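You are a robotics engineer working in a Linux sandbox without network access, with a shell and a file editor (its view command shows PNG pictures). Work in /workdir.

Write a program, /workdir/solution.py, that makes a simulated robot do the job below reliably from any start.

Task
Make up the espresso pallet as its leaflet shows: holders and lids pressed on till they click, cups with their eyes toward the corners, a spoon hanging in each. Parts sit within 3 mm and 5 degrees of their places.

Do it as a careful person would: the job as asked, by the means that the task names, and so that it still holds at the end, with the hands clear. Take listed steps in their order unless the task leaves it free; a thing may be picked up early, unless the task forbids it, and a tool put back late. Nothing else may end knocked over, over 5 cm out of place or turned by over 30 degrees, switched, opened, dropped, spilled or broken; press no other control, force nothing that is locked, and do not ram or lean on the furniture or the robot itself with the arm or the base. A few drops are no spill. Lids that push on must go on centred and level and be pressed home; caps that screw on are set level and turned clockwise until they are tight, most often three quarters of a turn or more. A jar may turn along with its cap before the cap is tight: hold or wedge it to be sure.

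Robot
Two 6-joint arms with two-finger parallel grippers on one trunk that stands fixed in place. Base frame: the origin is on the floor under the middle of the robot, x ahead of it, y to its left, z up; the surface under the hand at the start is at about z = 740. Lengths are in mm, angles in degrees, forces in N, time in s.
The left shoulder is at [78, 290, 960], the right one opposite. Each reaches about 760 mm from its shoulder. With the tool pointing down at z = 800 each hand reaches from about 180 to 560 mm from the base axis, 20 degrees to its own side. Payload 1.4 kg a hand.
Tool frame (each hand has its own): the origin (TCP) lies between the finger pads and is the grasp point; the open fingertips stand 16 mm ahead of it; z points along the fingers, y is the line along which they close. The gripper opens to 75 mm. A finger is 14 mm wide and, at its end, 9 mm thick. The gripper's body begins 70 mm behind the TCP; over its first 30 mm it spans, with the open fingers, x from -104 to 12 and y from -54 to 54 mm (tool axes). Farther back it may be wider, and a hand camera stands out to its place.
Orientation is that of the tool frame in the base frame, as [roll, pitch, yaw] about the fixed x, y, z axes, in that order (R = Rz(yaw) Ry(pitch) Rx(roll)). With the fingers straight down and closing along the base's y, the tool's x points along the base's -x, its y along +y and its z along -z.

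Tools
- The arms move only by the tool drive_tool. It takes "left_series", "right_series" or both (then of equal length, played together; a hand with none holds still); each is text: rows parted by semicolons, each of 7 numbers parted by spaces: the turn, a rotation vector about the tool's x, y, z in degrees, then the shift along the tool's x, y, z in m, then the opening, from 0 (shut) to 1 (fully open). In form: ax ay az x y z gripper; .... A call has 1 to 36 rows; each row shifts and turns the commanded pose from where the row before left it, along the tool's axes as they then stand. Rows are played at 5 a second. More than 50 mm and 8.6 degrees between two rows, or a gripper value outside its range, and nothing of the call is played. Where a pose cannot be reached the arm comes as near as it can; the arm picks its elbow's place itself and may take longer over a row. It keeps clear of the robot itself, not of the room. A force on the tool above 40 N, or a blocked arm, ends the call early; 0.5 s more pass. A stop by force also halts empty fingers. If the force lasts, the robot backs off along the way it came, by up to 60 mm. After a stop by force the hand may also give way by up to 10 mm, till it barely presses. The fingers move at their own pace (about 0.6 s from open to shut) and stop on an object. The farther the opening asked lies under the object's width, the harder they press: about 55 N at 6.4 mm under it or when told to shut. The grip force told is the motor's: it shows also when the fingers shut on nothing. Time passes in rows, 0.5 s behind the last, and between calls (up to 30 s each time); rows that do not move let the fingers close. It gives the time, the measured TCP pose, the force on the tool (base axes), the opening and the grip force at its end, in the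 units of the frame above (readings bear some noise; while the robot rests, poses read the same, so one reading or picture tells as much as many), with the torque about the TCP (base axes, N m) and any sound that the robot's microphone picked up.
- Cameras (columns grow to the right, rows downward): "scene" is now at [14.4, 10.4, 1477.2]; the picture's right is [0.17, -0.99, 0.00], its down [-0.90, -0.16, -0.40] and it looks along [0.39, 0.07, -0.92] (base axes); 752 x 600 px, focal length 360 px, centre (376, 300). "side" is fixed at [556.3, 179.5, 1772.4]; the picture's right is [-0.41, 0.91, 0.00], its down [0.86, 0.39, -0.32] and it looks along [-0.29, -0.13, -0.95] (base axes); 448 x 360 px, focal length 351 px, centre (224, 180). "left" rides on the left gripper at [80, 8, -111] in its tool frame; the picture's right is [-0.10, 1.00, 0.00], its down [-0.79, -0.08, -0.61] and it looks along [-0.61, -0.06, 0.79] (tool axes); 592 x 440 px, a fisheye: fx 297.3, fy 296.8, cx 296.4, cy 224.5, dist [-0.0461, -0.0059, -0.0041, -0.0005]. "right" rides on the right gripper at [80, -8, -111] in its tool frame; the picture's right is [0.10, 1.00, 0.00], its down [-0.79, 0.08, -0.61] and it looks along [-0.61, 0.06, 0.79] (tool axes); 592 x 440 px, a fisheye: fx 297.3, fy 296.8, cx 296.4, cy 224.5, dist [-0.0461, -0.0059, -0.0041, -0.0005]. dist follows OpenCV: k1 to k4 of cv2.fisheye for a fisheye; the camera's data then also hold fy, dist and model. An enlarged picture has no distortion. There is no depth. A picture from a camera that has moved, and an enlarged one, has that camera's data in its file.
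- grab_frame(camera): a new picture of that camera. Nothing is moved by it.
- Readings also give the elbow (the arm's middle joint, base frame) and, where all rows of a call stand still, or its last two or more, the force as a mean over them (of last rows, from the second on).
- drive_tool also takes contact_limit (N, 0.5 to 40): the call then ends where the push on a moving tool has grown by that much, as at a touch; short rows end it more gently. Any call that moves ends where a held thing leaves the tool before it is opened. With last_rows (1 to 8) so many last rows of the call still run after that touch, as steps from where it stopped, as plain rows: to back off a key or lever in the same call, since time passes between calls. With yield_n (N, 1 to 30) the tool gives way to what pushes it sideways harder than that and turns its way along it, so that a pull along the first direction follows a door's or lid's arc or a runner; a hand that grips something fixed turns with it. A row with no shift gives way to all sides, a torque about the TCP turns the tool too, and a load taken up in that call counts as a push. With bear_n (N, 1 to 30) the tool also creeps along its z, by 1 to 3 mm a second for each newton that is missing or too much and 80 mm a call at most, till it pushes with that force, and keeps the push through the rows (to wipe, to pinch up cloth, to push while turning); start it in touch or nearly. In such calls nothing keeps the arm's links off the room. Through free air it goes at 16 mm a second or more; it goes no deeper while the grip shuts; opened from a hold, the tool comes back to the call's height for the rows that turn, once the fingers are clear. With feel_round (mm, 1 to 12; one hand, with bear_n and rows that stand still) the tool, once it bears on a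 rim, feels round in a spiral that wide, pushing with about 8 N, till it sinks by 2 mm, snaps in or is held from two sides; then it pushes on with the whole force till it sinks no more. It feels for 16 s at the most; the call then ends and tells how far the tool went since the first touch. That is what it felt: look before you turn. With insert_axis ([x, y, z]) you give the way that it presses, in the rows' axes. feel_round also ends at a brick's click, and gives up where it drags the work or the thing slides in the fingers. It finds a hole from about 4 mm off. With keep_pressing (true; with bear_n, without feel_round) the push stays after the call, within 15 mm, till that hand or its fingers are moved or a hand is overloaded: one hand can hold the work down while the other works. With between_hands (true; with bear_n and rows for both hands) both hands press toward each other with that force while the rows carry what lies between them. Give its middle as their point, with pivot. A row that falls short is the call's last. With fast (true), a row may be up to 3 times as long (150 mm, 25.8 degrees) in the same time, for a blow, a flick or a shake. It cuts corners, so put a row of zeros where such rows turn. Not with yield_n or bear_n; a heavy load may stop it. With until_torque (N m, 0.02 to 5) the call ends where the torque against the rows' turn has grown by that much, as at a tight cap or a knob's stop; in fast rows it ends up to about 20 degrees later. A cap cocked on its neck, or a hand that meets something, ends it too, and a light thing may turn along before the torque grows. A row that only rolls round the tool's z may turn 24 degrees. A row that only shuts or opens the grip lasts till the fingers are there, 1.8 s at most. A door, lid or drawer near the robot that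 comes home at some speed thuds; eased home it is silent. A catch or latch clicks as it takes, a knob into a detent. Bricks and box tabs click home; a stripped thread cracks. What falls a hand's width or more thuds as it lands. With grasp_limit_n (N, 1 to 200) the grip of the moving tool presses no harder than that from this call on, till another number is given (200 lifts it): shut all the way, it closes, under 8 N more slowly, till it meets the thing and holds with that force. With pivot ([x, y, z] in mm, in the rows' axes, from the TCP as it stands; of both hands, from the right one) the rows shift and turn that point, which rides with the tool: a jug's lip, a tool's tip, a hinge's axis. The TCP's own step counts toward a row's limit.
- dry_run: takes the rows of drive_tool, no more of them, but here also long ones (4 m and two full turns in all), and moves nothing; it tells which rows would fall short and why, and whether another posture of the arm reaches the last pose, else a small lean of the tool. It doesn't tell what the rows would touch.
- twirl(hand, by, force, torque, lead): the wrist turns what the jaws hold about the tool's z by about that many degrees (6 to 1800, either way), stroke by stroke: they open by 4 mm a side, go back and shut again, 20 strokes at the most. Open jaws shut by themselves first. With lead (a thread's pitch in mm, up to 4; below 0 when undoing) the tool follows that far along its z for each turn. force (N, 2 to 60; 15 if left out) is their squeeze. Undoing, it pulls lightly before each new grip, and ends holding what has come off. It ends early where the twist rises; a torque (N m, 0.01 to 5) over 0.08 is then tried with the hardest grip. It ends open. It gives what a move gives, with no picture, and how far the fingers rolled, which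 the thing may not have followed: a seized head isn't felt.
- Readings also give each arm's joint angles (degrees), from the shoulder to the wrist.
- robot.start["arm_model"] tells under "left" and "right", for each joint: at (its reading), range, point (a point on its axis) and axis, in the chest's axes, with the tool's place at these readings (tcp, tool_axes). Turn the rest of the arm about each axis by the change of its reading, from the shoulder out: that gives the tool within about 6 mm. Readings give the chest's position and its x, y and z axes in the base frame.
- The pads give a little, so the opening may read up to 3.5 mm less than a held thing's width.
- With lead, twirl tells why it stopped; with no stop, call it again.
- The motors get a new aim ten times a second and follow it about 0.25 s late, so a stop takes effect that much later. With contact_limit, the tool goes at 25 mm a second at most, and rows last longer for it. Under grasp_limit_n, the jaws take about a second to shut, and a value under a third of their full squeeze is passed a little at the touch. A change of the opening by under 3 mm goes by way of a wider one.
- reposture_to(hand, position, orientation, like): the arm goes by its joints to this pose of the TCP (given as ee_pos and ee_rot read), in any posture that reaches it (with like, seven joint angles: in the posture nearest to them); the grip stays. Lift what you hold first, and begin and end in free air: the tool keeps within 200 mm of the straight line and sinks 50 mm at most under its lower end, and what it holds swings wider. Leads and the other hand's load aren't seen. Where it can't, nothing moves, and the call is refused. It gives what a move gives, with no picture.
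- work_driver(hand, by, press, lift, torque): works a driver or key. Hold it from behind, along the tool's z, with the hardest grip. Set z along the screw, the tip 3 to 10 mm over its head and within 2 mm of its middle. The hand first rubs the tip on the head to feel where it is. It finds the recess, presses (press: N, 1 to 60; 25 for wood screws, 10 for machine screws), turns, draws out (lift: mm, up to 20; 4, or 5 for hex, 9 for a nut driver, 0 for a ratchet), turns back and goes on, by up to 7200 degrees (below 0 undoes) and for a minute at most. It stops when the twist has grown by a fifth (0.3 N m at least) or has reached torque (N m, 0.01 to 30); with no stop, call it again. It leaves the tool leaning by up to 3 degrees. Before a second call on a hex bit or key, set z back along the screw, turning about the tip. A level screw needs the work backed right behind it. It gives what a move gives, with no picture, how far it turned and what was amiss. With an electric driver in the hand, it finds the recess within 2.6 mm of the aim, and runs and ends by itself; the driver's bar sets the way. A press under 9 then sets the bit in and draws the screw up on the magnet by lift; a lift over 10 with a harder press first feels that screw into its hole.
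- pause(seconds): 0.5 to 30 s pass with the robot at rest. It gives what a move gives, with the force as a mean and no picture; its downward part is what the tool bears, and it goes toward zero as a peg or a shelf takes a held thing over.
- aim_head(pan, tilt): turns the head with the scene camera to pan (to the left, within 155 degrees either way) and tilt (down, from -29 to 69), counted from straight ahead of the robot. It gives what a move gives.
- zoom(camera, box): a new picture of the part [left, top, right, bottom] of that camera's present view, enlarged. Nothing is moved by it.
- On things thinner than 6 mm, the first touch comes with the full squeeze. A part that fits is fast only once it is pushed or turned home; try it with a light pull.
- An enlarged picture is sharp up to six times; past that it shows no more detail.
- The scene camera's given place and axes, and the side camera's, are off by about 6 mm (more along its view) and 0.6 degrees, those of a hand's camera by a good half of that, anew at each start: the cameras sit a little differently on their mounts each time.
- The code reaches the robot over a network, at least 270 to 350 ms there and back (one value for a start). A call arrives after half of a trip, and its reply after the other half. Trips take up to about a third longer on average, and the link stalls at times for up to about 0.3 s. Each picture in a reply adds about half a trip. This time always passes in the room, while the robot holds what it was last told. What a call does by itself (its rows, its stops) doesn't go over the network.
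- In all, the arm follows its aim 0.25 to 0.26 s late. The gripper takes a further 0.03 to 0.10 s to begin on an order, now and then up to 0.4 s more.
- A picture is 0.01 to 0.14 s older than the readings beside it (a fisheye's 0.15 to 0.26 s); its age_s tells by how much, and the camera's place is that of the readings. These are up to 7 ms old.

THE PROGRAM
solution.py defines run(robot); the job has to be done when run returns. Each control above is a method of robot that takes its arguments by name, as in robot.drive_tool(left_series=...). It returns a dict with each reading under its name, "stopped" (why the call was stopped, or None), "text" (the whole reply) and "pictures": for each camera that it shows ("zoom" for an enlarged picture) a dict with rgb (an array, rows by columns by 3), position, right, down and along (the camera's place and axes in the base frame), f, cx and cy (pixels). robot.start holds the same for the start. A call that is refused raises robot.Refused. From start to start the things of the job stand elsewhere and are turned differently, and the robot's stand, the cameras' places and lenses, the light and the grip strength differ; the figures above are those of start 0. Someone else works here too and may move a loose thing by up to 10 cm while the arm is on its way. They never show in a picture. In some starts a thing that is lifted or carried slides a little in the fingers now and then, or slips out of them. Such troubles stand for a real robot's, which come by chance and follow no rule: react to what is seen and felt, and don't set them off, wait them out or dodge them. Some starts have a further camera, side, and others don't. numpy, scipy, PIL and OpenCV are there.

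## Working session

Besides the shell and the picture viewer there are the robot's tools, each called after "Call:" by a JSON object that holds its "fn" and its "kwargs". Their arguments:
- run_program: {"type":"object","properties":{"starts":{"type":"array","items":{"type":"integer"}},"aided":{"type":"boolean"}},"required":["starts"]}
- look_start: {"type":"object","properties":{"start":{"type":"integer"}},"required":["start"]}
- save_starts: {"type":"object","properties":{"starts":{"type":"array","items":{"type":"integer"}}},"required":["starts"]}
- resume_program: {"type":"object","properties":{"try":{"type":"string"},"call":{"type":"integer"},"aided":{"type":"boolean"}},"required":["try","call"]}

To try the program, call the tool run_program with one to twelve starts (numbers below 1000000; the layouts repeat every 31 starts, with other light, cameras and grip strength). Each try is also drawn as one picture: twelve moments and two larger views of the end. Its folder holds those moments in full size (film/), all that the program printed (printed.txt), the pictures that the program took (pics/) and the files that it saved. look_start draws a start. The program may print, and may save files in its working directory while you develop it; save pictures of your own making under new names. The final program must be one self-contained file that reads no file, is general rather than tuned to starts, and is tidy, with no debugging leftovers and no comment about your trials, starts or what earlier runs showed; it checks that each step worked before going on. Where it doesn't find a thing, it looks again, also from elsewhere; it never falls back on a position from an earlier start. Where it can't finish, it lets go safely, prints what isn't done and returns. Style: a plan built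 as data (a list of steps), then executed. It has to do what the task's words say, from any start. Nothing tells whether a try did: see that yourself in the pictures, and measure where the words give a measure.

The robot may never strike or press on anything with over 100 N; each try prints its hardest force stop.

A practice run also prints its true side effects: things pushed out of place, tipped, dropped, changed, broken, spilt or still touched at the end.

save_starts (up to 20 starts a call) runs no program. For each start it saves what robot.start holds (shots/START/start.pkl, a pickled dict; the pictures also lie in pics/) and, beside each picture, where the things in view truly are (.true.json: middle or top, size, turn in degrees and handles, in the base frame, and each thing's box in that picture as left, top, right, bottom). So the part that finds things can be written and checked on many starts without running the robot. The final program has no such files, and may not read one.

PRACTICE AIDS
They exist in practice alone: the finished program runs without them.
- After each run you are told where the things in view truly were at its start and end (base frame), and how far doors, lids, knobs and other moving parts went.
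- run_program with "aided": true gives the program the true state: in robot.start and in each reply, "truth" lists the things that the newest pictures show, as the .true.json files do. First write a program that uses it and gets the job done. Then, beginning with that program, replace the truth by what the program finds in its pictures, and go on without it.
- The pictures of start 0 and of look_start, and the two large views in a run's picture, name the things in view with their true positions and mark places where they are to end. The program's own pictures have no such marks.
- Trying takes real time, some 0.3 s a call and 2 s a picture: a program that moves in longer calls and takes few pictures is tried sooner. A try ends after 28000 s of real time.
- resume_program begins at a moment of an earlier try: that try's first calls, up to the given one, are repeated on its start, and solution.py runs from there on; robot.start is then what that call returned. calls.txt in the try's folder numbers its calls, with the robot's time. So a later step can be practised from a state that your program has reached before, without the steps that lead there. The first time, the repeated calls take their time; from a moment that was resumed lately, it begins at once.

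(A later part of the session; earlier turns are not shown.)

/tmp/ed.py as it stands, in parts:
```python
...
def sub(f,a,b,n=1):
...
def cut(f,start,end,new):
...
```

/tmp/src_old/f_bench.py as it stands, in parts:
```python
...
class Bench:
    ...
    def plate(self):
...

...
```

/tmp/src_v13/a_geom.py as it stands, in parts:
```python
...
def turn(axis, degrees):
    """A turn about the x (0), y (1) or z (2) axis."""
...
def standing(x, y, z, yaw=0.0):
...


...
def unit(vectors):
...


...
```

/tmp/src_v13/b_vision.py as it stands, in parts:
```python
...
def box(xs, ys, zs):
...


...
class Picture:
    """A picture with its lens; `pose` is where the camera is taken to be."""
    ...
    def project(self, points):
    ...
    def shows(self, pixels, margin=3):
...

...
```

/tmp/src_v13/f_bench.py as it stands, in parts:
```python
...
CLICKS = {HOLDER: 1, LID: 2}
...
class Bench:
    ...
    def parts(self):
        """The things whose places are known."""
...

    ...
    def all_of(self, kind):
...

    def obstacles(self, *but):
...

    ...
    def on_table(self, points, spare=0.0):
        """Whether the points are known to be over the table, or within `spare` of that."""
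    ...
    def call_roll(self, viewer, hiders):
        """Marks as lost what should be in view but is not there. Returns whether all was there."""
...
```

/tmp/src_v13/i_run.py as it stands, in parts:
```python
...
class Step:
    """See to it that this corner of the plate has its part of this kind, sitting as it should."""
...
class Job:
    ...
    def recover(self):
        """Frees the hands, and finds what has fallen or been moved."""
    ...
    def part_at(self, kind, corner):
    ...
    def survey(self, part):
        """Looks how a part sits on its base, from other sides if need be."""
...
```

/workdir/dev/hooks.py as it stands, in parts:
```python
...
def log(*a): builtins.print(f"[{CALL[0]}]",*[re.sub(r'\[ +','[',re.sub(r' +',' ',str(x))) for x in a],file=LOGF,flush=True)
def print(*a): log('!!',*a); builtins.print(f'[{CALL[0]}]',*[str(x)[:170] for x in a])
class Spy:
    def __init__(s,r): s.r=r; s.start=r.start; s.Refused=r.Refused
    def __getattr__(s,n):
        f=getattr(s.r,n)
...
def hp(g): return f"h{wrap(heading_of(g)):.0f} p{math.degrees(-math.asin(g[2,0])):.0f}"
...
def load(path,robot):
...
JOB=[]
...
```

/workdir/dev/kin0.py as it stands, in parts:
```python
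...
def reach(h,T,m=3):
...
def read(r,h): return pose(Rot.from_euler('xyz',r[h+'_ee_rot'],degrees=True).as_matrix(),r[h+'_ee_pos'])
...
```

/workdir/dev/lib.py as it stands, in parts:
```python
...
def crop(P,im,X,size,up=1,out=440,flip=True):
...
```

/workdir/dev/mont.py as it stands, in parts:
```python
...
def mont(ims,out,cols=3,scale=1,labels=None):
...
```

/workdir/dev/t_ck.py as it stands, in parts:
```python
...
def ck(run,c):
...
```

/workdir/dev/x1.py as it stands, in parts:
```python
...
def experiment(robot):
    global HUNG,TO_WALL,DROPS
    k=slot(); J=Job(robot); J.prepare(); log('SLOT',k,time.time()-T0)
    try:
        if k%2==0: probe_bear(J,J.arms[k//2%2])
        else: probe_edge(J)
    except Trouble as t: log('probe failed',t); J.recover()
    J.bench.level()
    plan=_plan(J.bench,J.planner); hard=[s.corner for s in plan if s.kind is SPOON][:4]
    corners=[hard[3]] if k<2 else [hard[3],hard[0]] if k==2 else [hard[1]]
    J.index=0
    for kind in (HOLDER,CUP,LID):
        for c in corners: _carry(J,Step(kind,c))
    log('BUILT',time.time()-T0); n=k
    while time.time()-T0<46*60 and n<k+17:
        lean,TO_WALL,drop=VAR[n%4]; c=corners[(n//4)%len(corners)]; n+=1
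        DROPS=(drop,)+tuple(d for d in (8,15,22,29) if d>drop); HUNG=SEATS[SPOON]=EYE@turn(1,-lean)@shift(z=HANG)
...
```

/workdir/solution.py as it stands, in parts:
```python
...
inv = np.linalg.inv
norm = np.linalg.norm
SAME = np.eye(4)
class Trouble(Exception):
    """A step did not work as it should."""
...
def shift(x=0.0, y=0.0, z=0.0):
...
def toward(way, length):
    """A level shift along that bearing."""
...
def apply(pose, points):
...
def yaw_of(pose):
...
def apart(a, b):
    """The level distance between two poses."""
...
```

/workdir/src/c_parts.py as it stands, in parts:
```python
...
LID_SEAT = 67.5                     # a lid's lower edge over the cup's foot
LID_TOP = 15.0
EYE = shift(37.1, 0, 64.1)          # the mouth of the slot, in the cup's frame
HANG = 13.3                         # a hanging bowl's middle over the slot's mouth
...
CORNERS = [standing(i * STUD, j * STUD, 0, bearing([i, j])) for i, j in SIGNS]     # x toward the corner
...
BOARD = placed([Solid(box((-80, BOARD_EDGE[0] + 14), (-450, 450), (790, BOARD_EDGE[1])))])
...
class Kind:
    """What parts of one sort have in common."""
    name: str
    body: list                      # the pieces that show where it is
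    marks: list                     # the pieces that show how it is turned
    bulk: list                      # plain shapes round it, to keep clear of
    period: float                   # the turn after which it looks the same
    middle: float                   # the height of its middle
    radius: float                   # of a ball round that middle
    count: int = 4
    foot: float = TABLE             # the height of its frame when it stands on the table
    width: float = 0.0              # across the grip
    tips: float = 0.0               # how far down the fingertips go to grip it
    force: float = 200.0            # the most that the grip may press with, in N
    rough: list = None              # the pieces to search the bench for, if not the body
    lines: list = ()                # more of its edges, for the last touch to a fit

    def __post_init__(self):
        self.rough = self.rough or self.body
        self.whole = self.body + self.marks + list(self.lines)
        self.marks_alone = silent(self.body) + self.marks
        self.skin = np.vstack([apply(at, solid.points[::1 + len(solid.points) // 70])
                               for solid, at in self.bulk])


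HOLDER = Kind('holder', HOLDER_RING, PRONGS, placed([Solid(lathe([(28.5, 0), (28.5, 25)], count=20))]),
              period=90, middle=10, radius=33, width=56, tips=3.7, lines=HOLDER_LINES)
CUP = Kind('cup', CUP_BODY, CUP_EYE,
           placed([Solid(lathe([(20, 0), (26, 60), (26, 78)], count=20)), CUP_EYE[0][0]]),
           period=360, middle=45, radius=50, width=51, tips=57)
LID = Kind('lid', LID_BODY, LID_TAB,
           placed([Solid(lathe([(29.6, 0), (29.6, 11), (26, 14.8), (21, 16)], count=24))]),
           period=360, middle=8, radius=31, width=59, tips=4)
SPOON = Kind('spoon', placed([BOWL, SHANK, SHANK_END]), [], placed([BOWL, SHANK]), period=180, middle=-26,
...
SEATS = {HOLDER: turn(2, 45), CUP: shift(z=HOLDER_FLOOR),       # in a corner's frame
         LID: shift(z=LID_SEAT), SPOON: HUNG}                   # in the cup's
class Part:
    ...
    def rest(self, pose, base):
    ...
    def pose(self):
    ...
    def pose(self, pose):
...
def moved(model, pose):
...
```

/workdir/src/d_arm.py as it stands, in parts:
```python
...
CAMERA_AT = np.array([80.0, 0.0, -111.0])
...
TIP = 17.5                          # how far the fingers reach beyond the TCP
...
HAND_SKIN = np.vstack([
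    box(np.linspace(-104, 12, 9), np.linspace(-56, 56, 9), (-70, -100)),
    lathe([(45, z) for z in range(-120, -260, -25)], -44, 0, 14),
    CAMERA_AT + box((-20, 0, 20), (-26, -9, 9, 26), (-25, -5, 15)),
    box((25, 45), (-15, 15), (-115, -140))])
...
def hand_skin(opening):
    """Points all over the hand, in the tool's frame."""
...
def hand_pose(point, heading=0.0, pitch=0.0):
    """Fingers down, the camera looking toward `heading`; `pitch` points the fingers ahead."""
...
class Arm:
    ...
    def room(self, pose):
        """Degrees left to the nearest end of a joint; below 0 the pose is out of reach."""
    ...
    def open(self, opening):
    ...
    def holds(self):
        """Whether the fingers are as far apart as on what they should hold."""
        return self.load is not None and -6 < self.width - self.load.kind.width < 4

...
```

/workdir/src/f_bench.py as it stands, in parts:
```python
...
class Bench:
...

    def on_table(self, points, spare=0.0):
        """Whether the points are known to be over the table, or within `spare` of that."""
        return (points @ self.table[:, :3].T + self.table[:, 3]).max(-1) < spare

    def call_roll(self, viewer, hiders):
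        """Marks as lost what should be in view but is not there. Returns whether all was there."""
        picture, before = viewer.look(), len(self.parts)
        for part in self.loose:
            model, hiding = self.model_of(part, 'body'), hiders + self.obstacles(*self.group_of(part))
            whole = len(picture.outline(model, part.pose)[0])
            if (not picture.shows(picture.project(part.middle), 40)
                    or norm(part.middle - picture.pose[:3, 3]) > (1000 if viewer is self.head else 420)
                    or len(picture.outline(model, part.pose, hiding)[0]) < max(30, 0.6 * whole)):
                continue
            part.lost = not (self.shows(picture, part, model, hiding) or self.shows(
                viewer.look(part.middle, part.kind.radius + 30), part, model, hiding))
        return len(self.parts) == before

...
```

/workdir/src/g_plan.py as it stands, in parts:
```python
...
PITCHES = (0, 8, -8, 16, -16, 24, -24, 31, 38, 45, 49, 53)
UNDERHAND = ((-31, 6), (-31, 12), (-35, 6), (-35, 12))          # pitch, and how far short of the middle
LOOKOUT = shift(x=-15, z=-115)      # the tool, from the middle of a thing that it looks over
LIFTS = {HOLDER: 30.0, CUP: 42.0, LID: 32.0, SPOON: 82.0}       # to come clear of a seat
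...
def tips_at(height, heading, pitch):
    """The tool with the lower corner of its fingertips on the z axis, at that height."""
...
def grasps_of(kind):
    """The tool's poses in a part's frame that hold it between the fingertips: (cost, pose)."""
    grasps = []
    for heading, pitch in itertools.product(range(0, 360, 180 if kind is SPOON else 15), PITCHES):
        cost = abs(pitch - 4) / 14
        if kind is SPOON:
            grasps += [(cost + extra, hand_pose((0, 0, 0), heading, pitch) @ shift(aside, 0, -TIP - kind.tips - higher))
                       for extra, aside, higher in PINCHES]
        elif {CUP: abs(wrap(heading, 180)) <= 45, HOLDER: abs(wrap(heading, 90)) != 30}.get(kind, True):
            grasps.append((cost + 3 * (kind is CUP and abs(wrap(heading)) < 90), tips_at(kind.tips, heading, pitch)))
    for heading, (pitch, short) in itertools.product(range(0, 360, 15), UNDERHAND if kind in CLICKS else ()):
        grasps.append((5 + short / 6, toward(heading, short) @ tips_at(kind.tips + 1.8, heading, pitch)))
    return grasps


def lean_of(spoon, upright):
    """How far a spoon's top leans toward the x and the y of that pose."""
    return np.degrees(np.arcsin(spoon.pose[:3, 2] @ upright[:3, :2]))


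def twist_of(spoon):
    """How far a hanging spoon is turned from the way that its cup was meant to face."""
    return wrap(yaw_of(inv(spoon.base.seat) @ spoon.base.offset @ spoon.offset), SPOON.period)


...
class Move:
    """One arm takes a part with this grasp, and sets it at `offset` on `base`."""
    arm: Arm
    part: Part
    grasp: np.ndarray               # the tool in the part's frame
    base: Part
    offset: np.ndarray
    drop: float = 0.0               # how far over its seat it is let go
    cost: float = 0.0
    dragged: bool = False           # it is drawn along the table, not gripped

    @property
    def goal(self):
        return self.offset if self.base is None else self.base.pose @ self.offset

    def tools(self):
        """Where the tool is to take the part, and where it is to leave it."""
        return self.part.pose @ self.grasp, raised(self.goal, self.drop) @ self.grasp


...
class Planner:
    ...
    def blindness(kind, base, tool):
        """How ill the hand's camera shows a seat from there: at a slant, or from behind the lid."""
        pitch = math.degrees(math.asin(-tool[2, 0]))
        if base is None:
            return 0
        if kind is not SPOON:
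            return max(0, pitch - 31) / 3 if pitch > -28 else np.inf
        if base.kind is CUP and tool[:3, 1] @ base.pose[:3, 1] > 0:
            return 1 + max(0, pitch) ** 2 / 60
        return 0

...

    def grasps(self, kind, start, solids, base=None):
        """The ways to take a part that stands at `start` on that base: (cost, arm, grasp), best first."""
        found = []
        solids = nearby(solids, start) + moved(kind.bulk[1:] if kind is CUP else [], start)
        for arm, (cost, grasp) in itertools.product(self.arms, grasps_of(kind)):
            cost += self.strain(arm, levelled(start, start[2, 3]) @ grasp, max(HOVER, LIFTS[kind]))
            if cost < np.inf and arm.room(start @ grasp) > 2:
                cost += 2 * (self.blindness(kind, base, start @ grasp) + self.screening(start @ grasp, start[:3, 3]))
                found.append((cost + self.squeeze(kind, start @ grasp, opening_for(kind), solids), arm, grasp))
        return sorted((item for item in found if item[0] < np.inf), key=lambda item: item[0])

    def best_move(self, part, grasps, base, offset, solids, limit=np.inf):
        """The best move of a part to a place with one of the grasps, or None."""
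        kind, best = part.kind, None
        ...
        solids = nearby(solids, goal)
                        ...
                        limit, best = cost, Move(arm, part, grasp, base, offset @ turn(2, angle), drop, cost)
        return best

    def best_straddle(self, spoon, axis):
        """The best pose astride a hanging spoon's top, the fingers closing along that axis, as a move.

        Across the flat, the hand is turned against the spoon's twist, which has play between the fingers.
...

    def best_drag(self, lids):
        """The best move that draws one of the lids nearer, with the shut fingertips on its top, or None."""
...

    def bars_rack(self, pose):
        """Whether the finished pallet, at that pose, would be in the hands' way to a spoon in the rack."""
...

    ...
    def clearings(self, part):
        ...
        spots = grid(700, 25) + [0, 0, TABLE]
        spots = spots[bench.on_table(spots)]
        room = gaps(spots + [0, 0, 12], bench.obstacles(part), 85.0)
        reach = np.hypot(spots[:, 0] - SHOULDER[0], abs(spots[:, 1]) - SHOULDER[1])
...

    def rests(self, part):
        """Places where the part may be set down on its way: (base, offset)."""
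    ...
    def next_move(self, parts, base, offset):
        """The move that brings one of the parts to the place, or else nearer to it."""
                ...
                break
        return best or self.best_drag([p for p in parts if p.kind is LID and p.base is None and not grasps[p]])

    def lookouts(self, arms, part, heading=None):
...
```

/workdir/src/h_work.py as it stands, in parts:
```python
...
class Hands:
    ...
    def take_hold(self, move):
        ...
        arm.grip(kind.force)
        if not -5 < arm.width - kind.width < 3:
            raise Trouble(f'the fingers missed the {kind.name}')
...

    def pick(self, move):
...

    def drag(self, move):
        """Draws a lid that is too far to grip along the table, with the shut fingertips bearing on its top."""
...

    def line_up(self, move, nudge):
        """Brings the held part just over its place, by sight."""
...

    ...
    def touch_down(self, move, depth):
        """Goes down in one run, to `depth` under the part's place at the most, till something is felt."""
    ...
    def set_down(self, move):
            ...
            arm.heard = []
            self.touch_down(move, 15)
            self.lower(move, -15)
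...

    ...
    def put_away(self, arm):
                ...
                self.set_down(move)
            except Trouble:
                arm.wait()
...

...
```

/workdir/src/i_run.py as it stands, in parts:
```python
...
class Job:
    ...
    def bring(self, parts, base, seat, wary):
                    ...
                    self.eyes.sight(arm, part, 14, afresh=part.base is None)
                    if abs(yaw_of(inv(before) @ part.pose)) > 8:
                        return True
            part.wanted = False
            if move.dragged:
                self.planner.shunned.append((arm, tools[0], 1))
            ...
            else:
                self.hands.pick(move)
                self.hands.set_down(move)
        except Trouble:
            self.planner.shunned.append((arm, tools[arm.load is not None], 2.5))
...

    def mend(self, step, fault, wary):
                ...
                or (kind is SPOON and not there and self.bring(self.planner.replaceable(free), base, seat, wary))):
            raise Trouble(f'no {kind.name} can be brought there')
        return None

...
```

```bash
cd /workdir; export OMP_NUM_THREADS=1 OPENBLAS_NUM_THREADS=1; cat > /tmp/e.py <<'E'
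exec(open('/workdir/dev/ed.py').read())
sub('g_plan.py',"""    dragged: bool = False           # it is drawn along the table, not gripped
""","")
cut('g_plan.py',"    def best_drag(","    def bars_rack(","")
sub('g_plan.py',"""        spots = spots[bench.on_table(spots)]
""","""        spots = spots[(spots @ bench.table[:, :3].T + bench.table[:, 3]).max(1) < 0]
""")
cut('f_bench.py',"    def on_table(","    def call_roll(","")
sub('c_parts.py',"LID_TOP = 15.0\n","")
cut('h_work.py',"    def drag(","    def line_up(","")
cut('i_run.py',"            if move.dragged:","        except Trouble:","""            self.hands.pick(move)
            self.hands.set_down(move)
""")
sub('g_plan.py',"""            return max(0, pitch - 31) / 3 if pitch > -28 else np.inf
""","""            return max(0, pitch - 31) / 3
""")
cut('g_plan.py',"UNDERHAND = ","LOOKOUT = ","""SHORT_GRASPS = ((-35, 6), (-35, 12), (-31, 6), (-31, 12),       # pitch, and how far short of the part's middle
                (45, 8), (45, 14), (49, 8), (49, 14), (49, 19), (49, 23))
""")
cut('g_plan.py',"    for heading, (pitch, short) in","def lean_of",'''    return grasps


@functools.cache
def short_grasps_of(kind):
    """Grasps that only do to fetch a flat part from under the robot's board, or from the end of the reach."""
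    return [(5 + short / 3, toward(heading, -math.copysign(short, pitch))
             @ tips_at(kind.tips + (1.8 if pitch < 0 else 0.5), heading, pitch))
            for heading in range(0, 360, 15) for pitch, short in SHORT_GRASPS if kind in CLICKS]


''')
sub('g_plan.py',"def grasps(self, kind, start, solids, base=None):","def grasps(self, kind, start, solids, base=None, choice=grasps_of):")
sub('g_plan.py',"itertools.product(self.arms, grasps_of(kind))","itertools.product(self.arms, choice(kind))")
sub('g_plan.py',"""            return best
        part = min(parts, key""","""            return best
        for part in (part for part in parts if part.base is None):
            short = self.grasps(part.kind, part.pose, self.bench.obstacles(part), choice=short_grasps_of)
            grasps[part] = sorted(grasps[part] + short, key=lambda item: item[0])
        part = min(parts, key""")
sub('g_plan.py',"""        return best or self.best_drag([p for p in parts if p.kind is LID and p.base is None and not grasps[p]])
""","""        return best
""")
sub('c_parts.py',"""    tips: float = 0.0 ""","""    narrower: float = 5.0           # than that, the grip may be
    tips: float = 0.0 """)
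sub('c_parts.py',"width=56, tips=3.7,","width=56, narrower=14, tips=3.7,")
sub('c_parts.py',"width=59, tips=4)","width=59, narrower=15, tips=4)")
sub('h_work.py',"if not -5 < arm.width - kind.width < 3:","if not -kind.narrower < arm.width - kind.width < 3:")
sub('d_arm.py',"and -6 < self.width - self.load.kind.width < 4","and -1 - self.load.kind.narrower < self.width - self.load.kind.width < 4")
sub('h_work.py',"self.touch_down(move, 15)","self.touch_down(move, 4)")
sub('i_run.py',"if abs(yaw_of(inv(before) @ part.pose)) > 8:","if abs(yaw_of(inv(before) @ part.pose)) > 8 or arm.room(move.tools()[0]) < 2:")
sub('i_run.py',"""            raise Trouble(f'no {kind.name} can be brought there')
""","""            for part in (part for part in free if part.base is None):
                self.survey(part)
            raise Trouble(f'no {kind.name} can be brought there')
""")
E
python3 /tmp/e.py; cat > dev/x5.py <<'E'
save=lambda J:None
def make_plan(bench,planner):
    global SHORT_GRASPS
    J=JOB[0]; J.index=0; near=min(bench.all_of(HOLDER),key=lambda p:p.pose[0,3])
    if near.pose[0,3]<200:
        _b=J.bring
        def bring(parts,base,seat,wary):
            if near in parts and planner.next_move([near],base,seat): parts=[near]
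            return _b(parts,base,seat,False)
        J.bring=bring
        for c in range(4):
            if near.base is None: yield Step(HOLDER,c)
        return
    def nm(parts,base,seat):
        p=parts[0]; so=bench.obstacles(p); g=planner.grasps(LID,p.pose,so,choice=short_grasps_of)
        return g and next(filter(None,(planner.best_move(p,g,*r,so) for r in planner.rests(p))),None) or None
    planner.next_move=nm; todo=[19,23] if bench.head.robot.start['left_ft_force'][0]>FX else [14,19]
    for lid in sorted(bench.all_of(LID),key=lambda p:-min(apart(p.pose,shift(*a.shoulder)) for a in J.arms)):
        p0=lid.pose.copy()
        if not todo: break
        SHORT_GRASPS=((49,todo[0]),); short_grasps_of.cache_clear()
        try:
            for k in range(3):
                if not J.bring([lid],None,SAME,False): break
                if apart(lid.pose,p0)>25:
                    log('>>>> moved',todo.pop(0),'from',p0[:2,3],'to',lid.pose[:2,3]); J.survey(lid); log('>>>> seen at',lid.pose[:2,3]); break
        except Trouble as t: log('>>>> trouble',todo.pop(0),t); J.recover()
FX=-99
E
cat > /tmp/r.py <<'E'
exec(open('/workdir/dev/t_ck.py').read())
print=builtins.print
J=ck(sys.argv[1],int(sys.argv[2])); B=J.bench; Pn=J.planner
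B.board = moved(BOARD, shift(*np.mean([arm.errors[6:9] for arm in J.arms], 0)))
for a in J.arms: a.read=hand_pose((260,470*a.side,1000),20*a.side)
def go(parts,base,seat):
  for k in range(3):
    t=time.process_time(); m=Pn.next_move([l for l in parts if not l.wanted],base,seat)
    if not m: print('none'); break
    T=m.tools()[0]; sk=hand_skin(75); P=apply(T,sk); p=math.asin(-T[2,0])
    print(m.part.kind.name,m.arm.name,m.part.pose[:2,3],hp(T),'short',round(norm(apply(m.grasp,[1+8*math.sin(p),0,TIP])[:2])),m.goal[:3,3],hp(m.tools()[1]),round(m.cost,1),'room',round(m.arm.room(T),1),'cam',round(P[sk[:,2]<-25,2].min()-740),round(time.process_time()-t,1))
    m.part.rest(m.goal,m.base)
    if m.base: m.part.wanted=True; break
c=[c for c in range(4) if not J.part_at(HOLDER,c)][0]
go([h for h in B.all_of(HOLDER) if h.base is None],B.plate,CORNERS[c]@SEATS[HOLDER])
for c,p in zip(range(4),B.all_of(CUP)): p.rest(B.plate.pose@CORNERS[c]@SEATS[CUP],B.plate)
for cup in B.all_of(CUP): go(B.all_of(LID),cup,SEATS[LID])
E
(timeout 100 python3 /tmp/r.py 028_start50 187 > /tmp/o1 2>&1 &  timeout 100 python3 /tmp/r.py 028_start23 195 > /tmp/o2 2>&1; wait); cat /tmp/o1 /tmp/o2 | sed 's/array//g'; grep -n "self.robot" src/e_find.py | head -2; python3 dev/build.py dev/hooks.py dev/x4.py dev/x5.py; python3 -m py_compile solution.py
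```

```text
holder right [ 179.9 -202.6] h-17 p-31 short 6 [ 275. -125.  740.] h-30 p-31 11.2 room 45.8 cam 16 1.5
holder right [ 275. -125.] h75 p-0 short 0 [356.9 -49.6 767. ] h-36 p-0 2.9 room 54.1 cam 53 0.2
lid right [ 630.6 -112.7] h25 p31 short 0 [468.1  -0.2 839.5] h-6 p31 5.4 room 20.8 cam 44 0.6
lid right [ 528.5 -165. ] h-3 p8 short 0 [437.2 -80.5 839.5] h54 p8 3.7 room 30.3 cam 52 0.4
lid right [706.3 -57.2] h25 p49 short 8 [475. 150. 740.] h15 p49 14.4 room 9.4 cam 9 1.1
lid left [475. 150.] h-0 p8 short 0 [387.8  30.7 839.5] h-126 p8 3.5 room 47.6 cam 52 0.3
lid left [732.6  62.6] h-22 p49 short 19 [475. 150. 740.] h-15 p49 18.8 room 7.4 cam 9 2.8
lid left [475. 150.] h-75 p8 short 0 [356.9 -49.6 839.5] h9 p8 3.7 room 45.4 cam 52 0.3
holder right [ 152.3 -180.1] h-4 p-35 short 12 [ 425. -400.  740.] h-105 p-35 41.2 room 46.7 cam 11 1.1
holder right [ 425. -400.] h-30 p8 short 0 [365.  -26.4 767. ] h40 p8 2.9 room 60.8 cam 52 0.1
lid right [ 531.5 -154.7] h24 p16 short 0 [430.6  29.2 839.5] h-20 p16 4.1 room 52.5 cam 50 0.6
lid right [ 626.7 -112.9] h11 p31 short 0 [486.2 -36.4 839.5] h-50 p31 6.0 room 33.9 cam 44 0.3
lid right [689.7 -42. ] h31 p45 short 0 [365.  -26.4 839.5] h130 p45 12.5 room 11.6 cam 18 0.3
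none
94:        self.robot = robot
100:            data = self.robot.grab_frame(camera='scene')['pictures']['scene']
```

```bash
cd /workdir; export OMP_NUM_THREADS=1 OPENBLAS_NUM_THREADS=1; cat > /tmp/r.py <<'E'
exec(open('/workdir/dev/lib.py').read())
c=[]
for f in sorted(glob.glob('/workdir/shots/*/start.pkl')):
    S=pickle.load(open(f,'rb')); P=Picture(S['pictures']['scene'])
    for h in ('left','right'):
        C=Picture(S['pictures'][h]).pose; r,p,y=S[h+'_ee_rot']; T=standing(*S[h+'_ee_pos'],y)@turn(1,p)@turn(0,r)
        if P.shows(P.project(C[:3,3]),30): c.append((abs(unit(C[:3,3]-P.pose[:3,3])@C[:3,1]),f,h,P,C,T,S))
c.sort(key=lambda x:x[0]); ims=[]
for s,f,h,P,C,T,S in c[:6]:
    up=8; im=cv2.resize((np.asarray(S['pictures']['scene']['rgb'],float)*1.8).clip(0,255).astype(np.uint8),None,fx=up,fy=up,interpolation=cv2.INTER_CUBIC)
    for pts,col in ((apply(T,CAMERA_AT+box((-20,20),(-26,26),(-25,15))),(255,0,0)),(apply(C,box((-15,15),(-15,15),(-30,0))),(0,255,0))):
        q=((P.project(pts)+.5)*up).astype(int)
        for i in range(8):
            for j in (1,2,4): cv2.line(im,tuple(map(int,q[i])),tuple(map(int,q[i^j])),col,1)
    ims.append(crop(P,im,C[:3,3],170,up,520,False)); print(f,h,round(s,2))
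mont(ims,'/tmp/m.png',3,1,[str(i) for i in range(6)])
E
rm -f /tmp/m.png; timeout 100 python3 /tmp/r.py
```

```text
/workdir/shots/3/start.pkl left 0.1
/workdir/shots/19/start.pkl right 0.15
/workdir/shots/9/start.pkl left 0.16
/workdir/shots/11/start.pkl left 0.16
/workdir/shots/0/start.pkl right 0.16
/workdir/shots/6/start.pkl left 0.18
```

View /tmp/m.png

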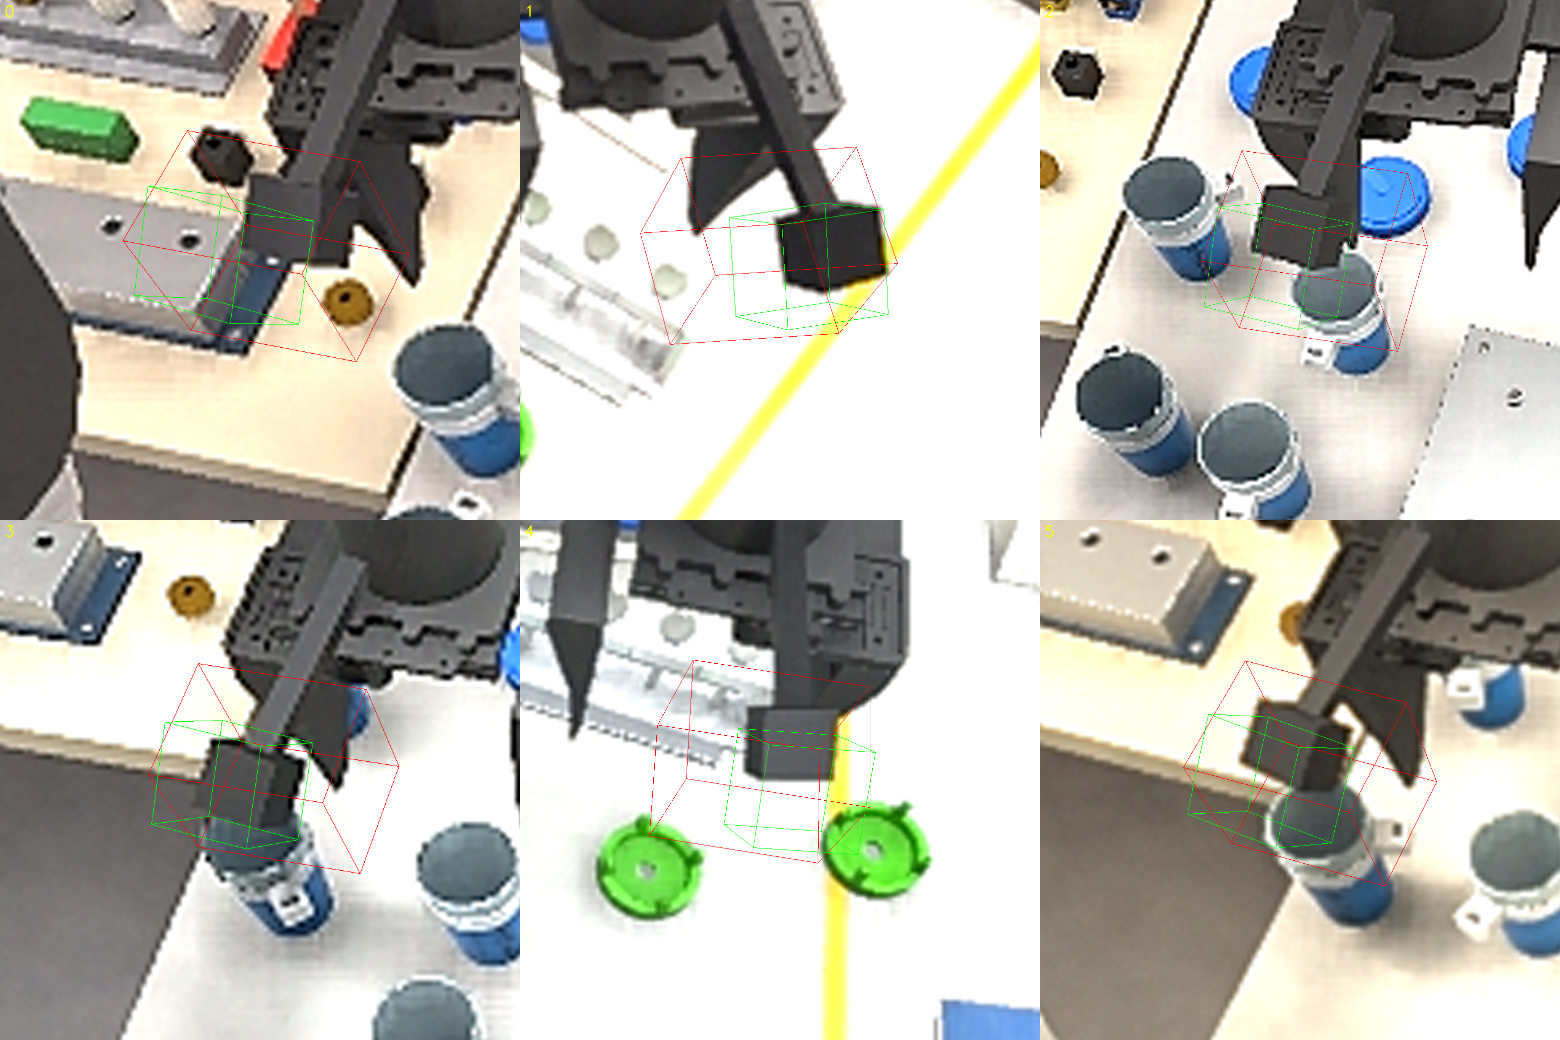

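```bash
cd /workdir; export OMP_NUM_THREADS=1 OPENBLAS_NUM_THREADS=1; cat > /tmp/e.py <<'E'
exec(open('/workdir/dev/ed.py').read())
sub('d_arm.py',"CAMERA_AT + box((-20, 0, 20), (-26, -9, 9, 26), (-25, -5, 15)),","CAMERA_AT + apply(turn(1, -38), box((-15, 0, 15), (-26, -9, 9, 26), (-22, -9, 4))),")
sub('g_plan.py',"(45, 8), (45, 14), (49, 8), (49, 14), (49, 19), (49, 23))","(49, 8), (53, 8), (53, 14), (53, 19))")
sub('g_plan.py',"(1.8 if pitch < 0 else 0.5)","(1.8 if pitch < 0 else 1)")
sub('c_parts.py',"width=56, narrower=14,","width=56, narrower=12,")
sub('c_parts.py',"width=59, narrower=15,","width=59, narrower=12,")
sub('dev/x5.py',"((49,todo[0]),)","((53,todo[0]),)")
sub('dev/x5.py',"[19,23] if","[14,19] if")
E
python3 /tmp/e.py; cat > /tmp/r.py <<'E'
exec(open('/workdir/dev/t_ck.py').read())
print=builtins.print
J=ck(sys.argv[1],int(sys.argv[2])); B=J.bench; Pn=J.planner
B.board = moved(BOARD, shift(*np.mean([arm.errors[6:9] for arm in J.arms], 0)))
for a in J.arms: a.read=hand_pose((260,470*a.side,1000),20*a.side)
def go(parts,base,seat):
  for k in range(3):
    t=time.process_time(); m=Pn.next_move([l for l in parts if not l.wanted],base,seat)
    if not m: print('none'); break
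    T=m.tools()[0]; sk=hand_skin(75); P=apply(T,sk); p=math.asin(-T[2,0])
    print(m.part.kind.name,m.arm.name,m.part.pose[:2,3],hp(T),'short',round(norm(apply(m.grasp,[1+8*math.sin(p),0,TIP])[:2])),m.goal[:3,3],hp(m.tools()[1]),round(m.cost,1),'room',round(m.arm.room(T),1),'cam',round(P[sk[:,2]<-25,2].min()-740),round(time.process_time()-t,1))
    m.part.rest(m.goal,m.base)
    if m.base: m.part.wanted=True; break
c=[c for c in range(4) if not J.part_at(HOLDER,c)][0]
go([h for h in B.all_of(HOLDER) if h.base is None],B.plate,CORNERS[c]@SEATS[HOLDER])
for c,p in zip(range(4),B.all_of(CUP)): p.rest(B.plate.pose@CORNERS[c]@SEATS[CUP],B.plate)
for cup in B.all_of(CUP): go(B.all_of(LID),cup,SEATS[LID])
print(HAND_SKIN[-44:-8][:,[0,2]].round().tolist()[::3])
E
(timeout 100 python3 /tmp/r.py 028_start50 187 > /tmp/o1 2>&1 &  timeout 100 python3 /tmp/r.py 028_start23 195 > /tmp/o2 2>&1; wait); cat /tmp/o1 /tmp/o2 | sed 's/array//g'; python3 dev/build.py dev/hooks.py dev/x4.py dev/x5.py; python3 -m py_compile solution.py; sed -i 's/J.bench,//' /dev/null; cat dev/t_plan.py | head -20
```

```text
holder right [ 179.9 -202.6] h-17 p-31 short 6 [ 275. -125.  740.] h-30 p-31 11.2 room 45.8 cam 16 2.1
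holder right [ 275. -125.] h75 p-0 short 0 [356.9 -49.6 767. ] h-36 p-0 2.9 room 54.1 cam 53 0.3
lid right [ 630.6 -112.7] h10 p31 short 0 [468.1  -0.2 839.5] h-21 p31 5.7 room 20.4 cam 44 0.6
lid right [ 528.5 -165. ] h-3 p8 short 0 [437.2 -80.5 839.5] h54 p8 3.7 room 30.3 cam 52 0.4
lid right [706.3 -57.2] h25 p53 short 0 [475. 150. 740.] h15 p53 10.6 room 16.0 cam 8 1.2
lid left [475. 150.] h30 p8 short 0 [387.8  30.7 839.5] h-96 p8 3.4 room 45.9 cam 52 0.3
lid left [732.6  62.6] h-22 p53 short 8 [475. 150. 740.] h15 p53 14.0 room 11.0 cam 9 2.5
lid left [475. 150.] h-75 p8 short 0 [356.9 -49.6 839.5] h-21 p8 3.6 room 45.4 cam 52 0.2
[[82.0, -138.0], [82.0, -138.0], [82.0, -138.0], [82.0, -138.0], [94.0, -128.0], [94.0, -128.0], [94.0, -128.0], [94.0, -128.0], [105.0, -119.0], [105.0, -119.0], [105.0, -119.0], [105.0, -119.0]]
holder right [ 152.3 -180.1] h-4 p-35 short 12 [ 425. -400.  740.] h-105 p-35 41.2 room 46.7 cam 11 1.0
holder right [ 425. -400.] h-30 p8 short 0 [365.  -26.4 767. ] h40 p8 2.9 room 60.8 cam 52 0.3
lid right [ 531.5 -154.7] h24 p16 short 0 [430.6  29.2 839.5] h-20 p16 4.1 room 52.5 cam 50 0.7
lid right [ 626.7 -112.9] h56 p31 short 0 [486.2 -36.4 839.5] h-5 p31 5.7 room 19.7 cam 44 0.3
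lid right [689.7 -42. ] h31 p45 short 0 [365.  -26.4 839.5] h130 p45 12.5 room 11.6 cam 28 0.3
lid left [729.2  61.5] h-21 p53 short 19 [ 325. -175.  740.] h-60 p53 18.7 room 9.0 cam 9 2.2
lid right [ 325. -175.] h-45 p8 short 0 [420.6 -92.  839.5] h130 p8 3.4 room 45.3 cam 52 0.3
[[82.0, -138.0], [82.0, -138.0], [82.0, -138.0], [82.0, -138.0], [94.0, -128.0], [94.0, -128.0], [94.0, -128.0], [94.0, -128.0], [105.0, -119.0], [105.0, -119.0], [105.0, -119.0], [105.0, -119.0]]
exec(open('/workdir/dev/lib.py').read())
def hp(g): return f"{wrap(heading_of(g)):.0f}/{math.degrees(-math.asin(g[2,0])):.0f}"
def az(p,v): return bearing(apply(inv(p.pose if p.kind is CUP else p.base.pose),apply(v,CAMERA_AT))-[37,0,0])
for n in map(int,sys.argv[1:]):
    F=Mosaic(n); J=Job(F); B=J.bench; Pn=J.planner; L=pickle.load(open(f'/workdir/mosaic/{n}.pkl','rb'))
    t=[t for t in truth(n) if 'plate' in t['name']][0]['centre']; d=shift(*(np.array(t[:2])-L[0][1][:2,3]))
    for nm,p in L:
        if nm!='spoon': next(q for q in B.things if q.lost and q.kind.name==nm).rest(d@p,None)
    B.learn_table(); B.plate.seat=B.plate.pose
    for a in J.arms: a.read=hand_pose((260,470*a.side,1000),20*a.side); a.reaches=lambda t:True
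    t0=time.process_time(); plan=make_plan(B,Pn); out=f'{n}'; last=None
    for k,st in enumerate([s for i,s in enumerate(plan) if i<20 or s.kind is not LID][:28]):
        kind=st.kind
        if kind is PLATE:
            mo=Pn.plate_shift()
            if mo is not None:
                m=Pn.best_shove([p for p in B.parts if p.base is B.plate],mo); out+=f' SLIDE {mo[:2,3].round()} {m and (m.arm.name,hp(m.grasp),round(m.cost))}'; B.plate.pose=mo@B.plate.pose
            continue
        if kind is not last and k<21: out+=f' {time.process_time()-t0:.0f}s\n  {kind.name if k<20 else "check"}:'; t0=time.process_time(); last=kind
        if k>=20:
sed: couldn't edit /dev/null: not a regular file
```

```bash
cd /workdir; export OMP_NUM_THREADS=1 OPENBLAS_NUM_THREADS=1; ls mosaic/*.pkl | tr '\n' ' '; L=$(python3 - <<'E'
import pickle,glob
r=[]
for f in glob.glob('/workdir/mosaic/*.pkl'):
    L=pickle.load(open(f,'rb')); r.append((L[0][1][0,3],f.split('/')[-1][:-4]))
print(' '.join(n for x,n in sorted(r)))
E
); echo $L; (nice -n 19 timeout 560 python3 dev/t_plan.py $L > /tmp/plans.txt 2>&1 &)
```

```text
mosaic/0.pkl mosaic/1.pkl mosaic/10.pkl mosaic/11.pkl mosaic/2.pkl mosaic/3.pkl mosaic/4.pkl mosaic/5.pkl mosaic/6.pkl mosaic/7.pkl mosaic/8.pkl mosaic/9.pkl 0 7 9 3 6 10 8 1 11 2 4 5
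```

Call:
{"fn": "run_program", "kwargs": {"starts": [23,50,22,53], "aided": true}}

```text
start 23: the program ran to its end; ended at 390 s after 193 calls; force stops 2, the hardest at 40 N; side effects: parcel leaflet was pushed out of place; picture: runs/030_start23/film.png
truly, at the start (base frame, mm): pallet plate middle [434.0, -35.0, 756.0], turned -139.0 degrees; espresso cup middle [482.0, 135.0, 779.0], turned -38.0 degrees; mocha spoon middle [491.0, -222.0, 789.0], turned 120.0 degrees; espresso cup middle [552.0, 204.0, 779.0], turned 16.0 degrees; mocha spoon middle [459.0, -241.0, 789.0], turned 120.0 degrees; espresso cup middle [608.0, 91.0, 779.0], turned -156.0 degrees; mocha spoon middle [426.0, -261.0, 789.0], turned 120.0 degrees; espresso cup middle [671.0, 181.0, 779.0], turned -97.0 degrees; mocha spoon middle [393.0, -280.0, 789.0], turned 120.0 degrees; cup holder middle [433.0, -437.0, 752.0], turned -159.0 degrees; espresso lid middle [734.0, 62.0, 748.0], turned 131.0 degrees; cup holder middle [160.0, -187.0, 752.0], turned -109.0 degrees; espresso lid middle [696.0, -42.0, 748.0], turned 77.0 degrees; cup holder middle [271.0, -97.0, 752.0], turned 79.0 degrees; espresso lid middle [634.0, -113.0, 748.0], turned 58.0 degrees; cup holder middle [319.0, -332.0, 752.0], turned -74.0 degrees
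truly, at the end (base frame, mm): pallet plate middle [433.0, -33.0, 756.0], turned -139.0 degrees; espresso cup middle [482.0, 135.0, 779.0], turned -38.0 degrees; mocha spoon middle [491.0, -222.0, 789.0], turned 120.0 degrees; espresso cup middle [552.0, 204.0, 779.0], turned 16.0 degrees; mocha spoon middle [459.0, -241.0, 789.0], turned 120.0 degrees; espresso cup middle [608.0, 91.0, 779.0], turned -156.0 degrees; mocha spoon middle [426.0, -261.0, 789.0], turned 120.0 degrees; espresso cup middle [671.0, 181.0, 779.0], turned -97.0 degrees; mocha spoon middle [393.0, -280.0, 789.0], turned 120.0 degrees; cup holder middle [437.0, 28.0, 780.0], turned -49.0 degrees; espresso lid middle [734.0, 62.0, 748.0], turned 131.0 degrees; cup holder middle [494.0, -37.0, 780.0], turned -49.0 degrees; espresso lid middle [696.0, -42.0, 748.0], turned 77.0 degrees; cup holder middle [271.0, -97.0, 752.0], turned 79.0 degrees; espresso lid middle [634.0, -113.0, 748.0], turned 58.0 degrees; cup holder middle [319.0, -332.0, 752.0], turned -74.0 degrees
[129] Trouble with the holder at corner 2: the right arm was stopped: stopped in row 28 (right hand): the force on the tool passed its limit at 40 N (the readings are from afte
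[192] Not done: the holder at corner 3 is not in place; the holder at corner 4 is not in place; the cup at corner 1 is not in place; the cup at corner 2 is not in place; the cu

start 50: the program ran to its end; ended at 515 s after 276 calls; force stops 0; side effects: none; picture: runs/030_start50/film.png
truly, at the start (base frame, mm): pallet plate middle [414.0, -17.0, 756.0], turned -22.0 degrees; espresso cup middle [509.0, 120.0, 779.0], turned -54.0 degrees; mocha spoon middle [462.0, -208.0, 789.0], turned 141.0 degrees; espresso cup middle [580.0, 225.0, 779.0], turned -58.0 degrees; mocha spoon middle [438.0, -237.0, 789.0], turned 141.0 degrees; espresso cup middle [614.0, 101.0, 779.0], turned 136.0 degrees; mocha spoon middle [414.0, -267.0, 789.0], turned 141.0 degrees; espresso cup middle [682.0, 153.0, 779.0], turned 36.0 degrees; mocha spoon middle [390.0, -296.0, 789.0], turned 141.0 degrees; cup holder middle [236.0, -112.0, 752.0], turned -171.0 degrees; espresso lid middle [732.0, 74.0, 748.0], turned 113.0 degrees; cup holder middle [181.0, -191.0, 752.0], turned -167.0 degrees; espresso lid middle [705.0, -46.0, 748.0], turned -110.0 degrees; cup holder middle [262.0, -249.0, 752.0], turned 55.0 degrees; espresso lid middle [629.0, -101.0, 748.0], turned 55.0 degrees; cup holder middle [347.0, -208.0, 752.0], turned -139.0 degrees
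truly, at the end (base frame, mm): pallet plate middle [412.0, -16.0, 756.0], turned -21.0 degrees; espresso cup middle [509.0, 120.0, 779.0], turned -54.0 degrees; mocha spoon middle [462.0, -208.0, 789.0], turned 141.0 degrees; espresso cup middle [580.0, 225.0, 779.0], turned -58.0 degrees; mocha spoon middle [438.0, -237.0, 789.0], turned 141.0 degrees; espresso cup middle [614.0, 101.0, 779.0], turned 136.0 degrees; mocha spoon middle [414.0, -267.0, 789.0], turned 141.0 degrees; espresso cup middle [682.0, 153.0, 779.0], turned 36.0 degrees; mocha spoon middle [390.0, -296.0, 789.0], turned 141.0 degrees; cup holder middle [388.0, 40.0, 780.0], turned -21.0 degrees; espresso lid middle [732.0, 74.0, 748.0], turned 113.0 degrees; cup holder middle [357.0, -40.0, 780.0], turned 69.0 degrees; espresso lid middle [705.0, -46.0, 748.0], turned -110.0 degrees; cup holder middle [468.0, 9.0, 780.0], turned -111.0 degrees; espresso lid middle [629.0, -101.0, 748.0], turned 55.0 degrees; cup holder middle [437.0, -71.0, 780.0], turned 69.0 degrees
[85] Trouble with the holder at corner 1: the holder is not where it was.
[275] Not done: the cup at corner 1 is not in place; the cup at corner 2 is not in place; the cup at corner 3 is not in place; the cup at corner 4 is not in place; the lid at c

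start 22: the program ran to its end; ended at 223 s after 86 calls; force stops 0; side effects: none; picture: runs/030_start22/film.png
truly, at the start (base frame, mm): pallet plate middle [369.0, 59.0, 756.0], turned -87.0 degrees; espresso cup middle [278.0, 213.0, 779.0], turned -167.0 degrees; mocha spoon middle [580.0, -61.0, 789.0], turned -178.0 degrees; espresso cup middle [283.0, 311.0, 779.0], turned -128.0 degrees; mocha spoon middle [582.0, -99.0, 789.0], turned -178.0 degrees; espresso cup middle [459.0, 220.0, 779.0], turned -158.0 degrees; mocha spoon middle [583.0, -137.0, 789.0], turned -178.0 degrees; espresso cup middle [714.0, 305.0, 779.0], turned 12.0 degrees; mocha spoon middle [585.0, -175.0, 789.0], turned -178.0 degrees; cup holder middle [302.0, -103.0, 752.0], turned -63.0 degrees; espresso lid middle [461.0, 315.0, 748.0], turned -155.0 degrees; cup holder middle [406.0, -189.0, 752.0], turned -168.0 degrees; espresso lid middle [569.0, 134.0, 748.0], turned 109.0 degrees; cup holder middle [503.0, -329.0, 752.0], turned -117.0 degrees; espresso lid middle [394.0, -88.0, 748.0], turned -103.0 degrees; cup holder middle [328.0, -233.0, 752.0], turned 91.0 degrees
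truly, at the end (base frame, mm): pallet plate middle [369.0, 59.0, 756.0], turned -87.0 degrees; espresso cup middle [278.0, 213.0, 779.0], turned -167.0 degrees; mocha spoon middle [580.0, -61.0, 789.0], turned -178.0 degrees; espresso cup middle [283.0, 311.0, 779.0], turned -128.0 degrees; mocha spoon middle [582.0, -99.0, 789.0], turned -178.0 degrees; espresso cup middle [459.0, 220.0, 779.0], turned -158.0 degrees; mocha spoon middle [583.0, -137.0, 789.0], turned -178.0 degrees; espresso cup middle [714.0, 305.0, 779.0], turned 12.0 degrees; mocha spoon middle [585.0, -175.0, 789.0], turned -178.0 degrees; cup holder middle [302.0, -103.0, 752.0], turned -63.0 degrees; espresso lid middle [461.0, 315.0, 748.0], turned -155.0 degrees; cup holder middle [406.0, -189.0, 752.0], turned -168.0 degrees; espresso lid middle [567.0, 64.0, 748.0], turned -175.0 degrees; cup holder middle [503.0, -329.0, 752.0], turned -117.0 degrees; espresso lid middle [394.0, -88.0, 748.0], turned -103.0 degrees; cup holder middle [328.0, -233.0, 752.0], turned 91.0 degrees
[85] Not done: the holder at corner 1 is not in place; the holder at corner 2 is not in place; the holder at corner 3 is not in place; the holder at corner 4 is not in place;

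start 53: the program ran to its end; ended at 210 s after 80 calls; force stops 0; side effects: none; picture: runs/030_start53/film.png
truly, at the start (base frame, mm): pallet plate middle [369.0, 59.0, 756.0], turned -87.0 degrees; espresso cup middle [278.0, 213.0, 779.0], turned -167.0 degrees; mocha spoon middle [580.0, -61.0, 789.0], turned -178.0 degrees; espresso cup middle [283.0, 311.0, 779.0], turned -128.0 degrees; mocha spoon middle [582.0, -99.0, 789.0], turned -178.0 degrees; espresso cup middle [459.0, 220.0, 779.0], turned -158.0 degrees; mocha spoon middle [583.0, -137.0, 789.0], turned -178.0 degrees; espresso cup middle [714.0, 305.0, 779.0], turned 12.0 degrees; mocha spoon middle [585.0, -175.0, 789.0], turned -178.0 degrees; cup holder middle [302.0, -103.0, 752.0], turned -63.0 degrees; espresso lid middle [461.0, 315.0, 748.0], turned -155.0 degrees; cup holder middle [406.0, -189.0, 752.0], turned -168.0 degrees; espresso lid middle [569.0, 134.0, 748.0], turned 109.0 degrees; cup holder middle [503.0, -329.0, 752.0], turned -117.0 degrees; espresso lid middle [394.0, -88.0, 748.0], turned -103.0 degrees; cup holder middle [328.0, -233.0, 752.0], turned 91.0 degrees
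truly, at the end (base frame, mm): pallet plate middle [369.0, 59.0, 756.0], turned -87.0 degrees; espresso cup middle [278.0, 213.0, 779.0], turned -167.0 degrees; mocha spoon middle [580.0, -61.0, 789.0], turned -178.0 degrees; espresso cup middle [283.0, 311.0, 779.0], turned -128.0 degrees; mocha spoon middle [582.0, -99.0, 789.0], turned -178.0 degrees; espresso cup middle [459.0, 220.0, 779.0], turned -158.0 degrees; mocha spoon middle [583.0, -137.0, 789.0], turned -178.0 degrees; espresso cup middle [714.0, 305.0, 779.0], turned 12.0 degrees; mocha spoon middle [585.0, -175.0, 789.0], turned -178.0 degrees; cup holder middle [302.0, -103.0, 752.0], turned -63.0 degrees; espresso lid middle [461.0, 315.0, 748.0], turned -155.0 degrees; cup holder middle [406.0, -189.0, 752.0], turned -168.0 degrees; espresso lid middle [571.0, 116.0, 748.0], turned 128.0 degrees; cup holder middle [503.0, -329.0, 752.0], turned -117.0 degrees; espresso lid middle [394.0, -88.0, 748.0], turned -103.0 degrees; cup holder middle [328.0, -233.0, 752.0], turned 91.0 degrees
[79] Not done: the holder at corner 1 is not in place; the holder at corner 2 is not in place; the holder at corner 3 is not in place; the holder at corner 4 is not in place;
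```

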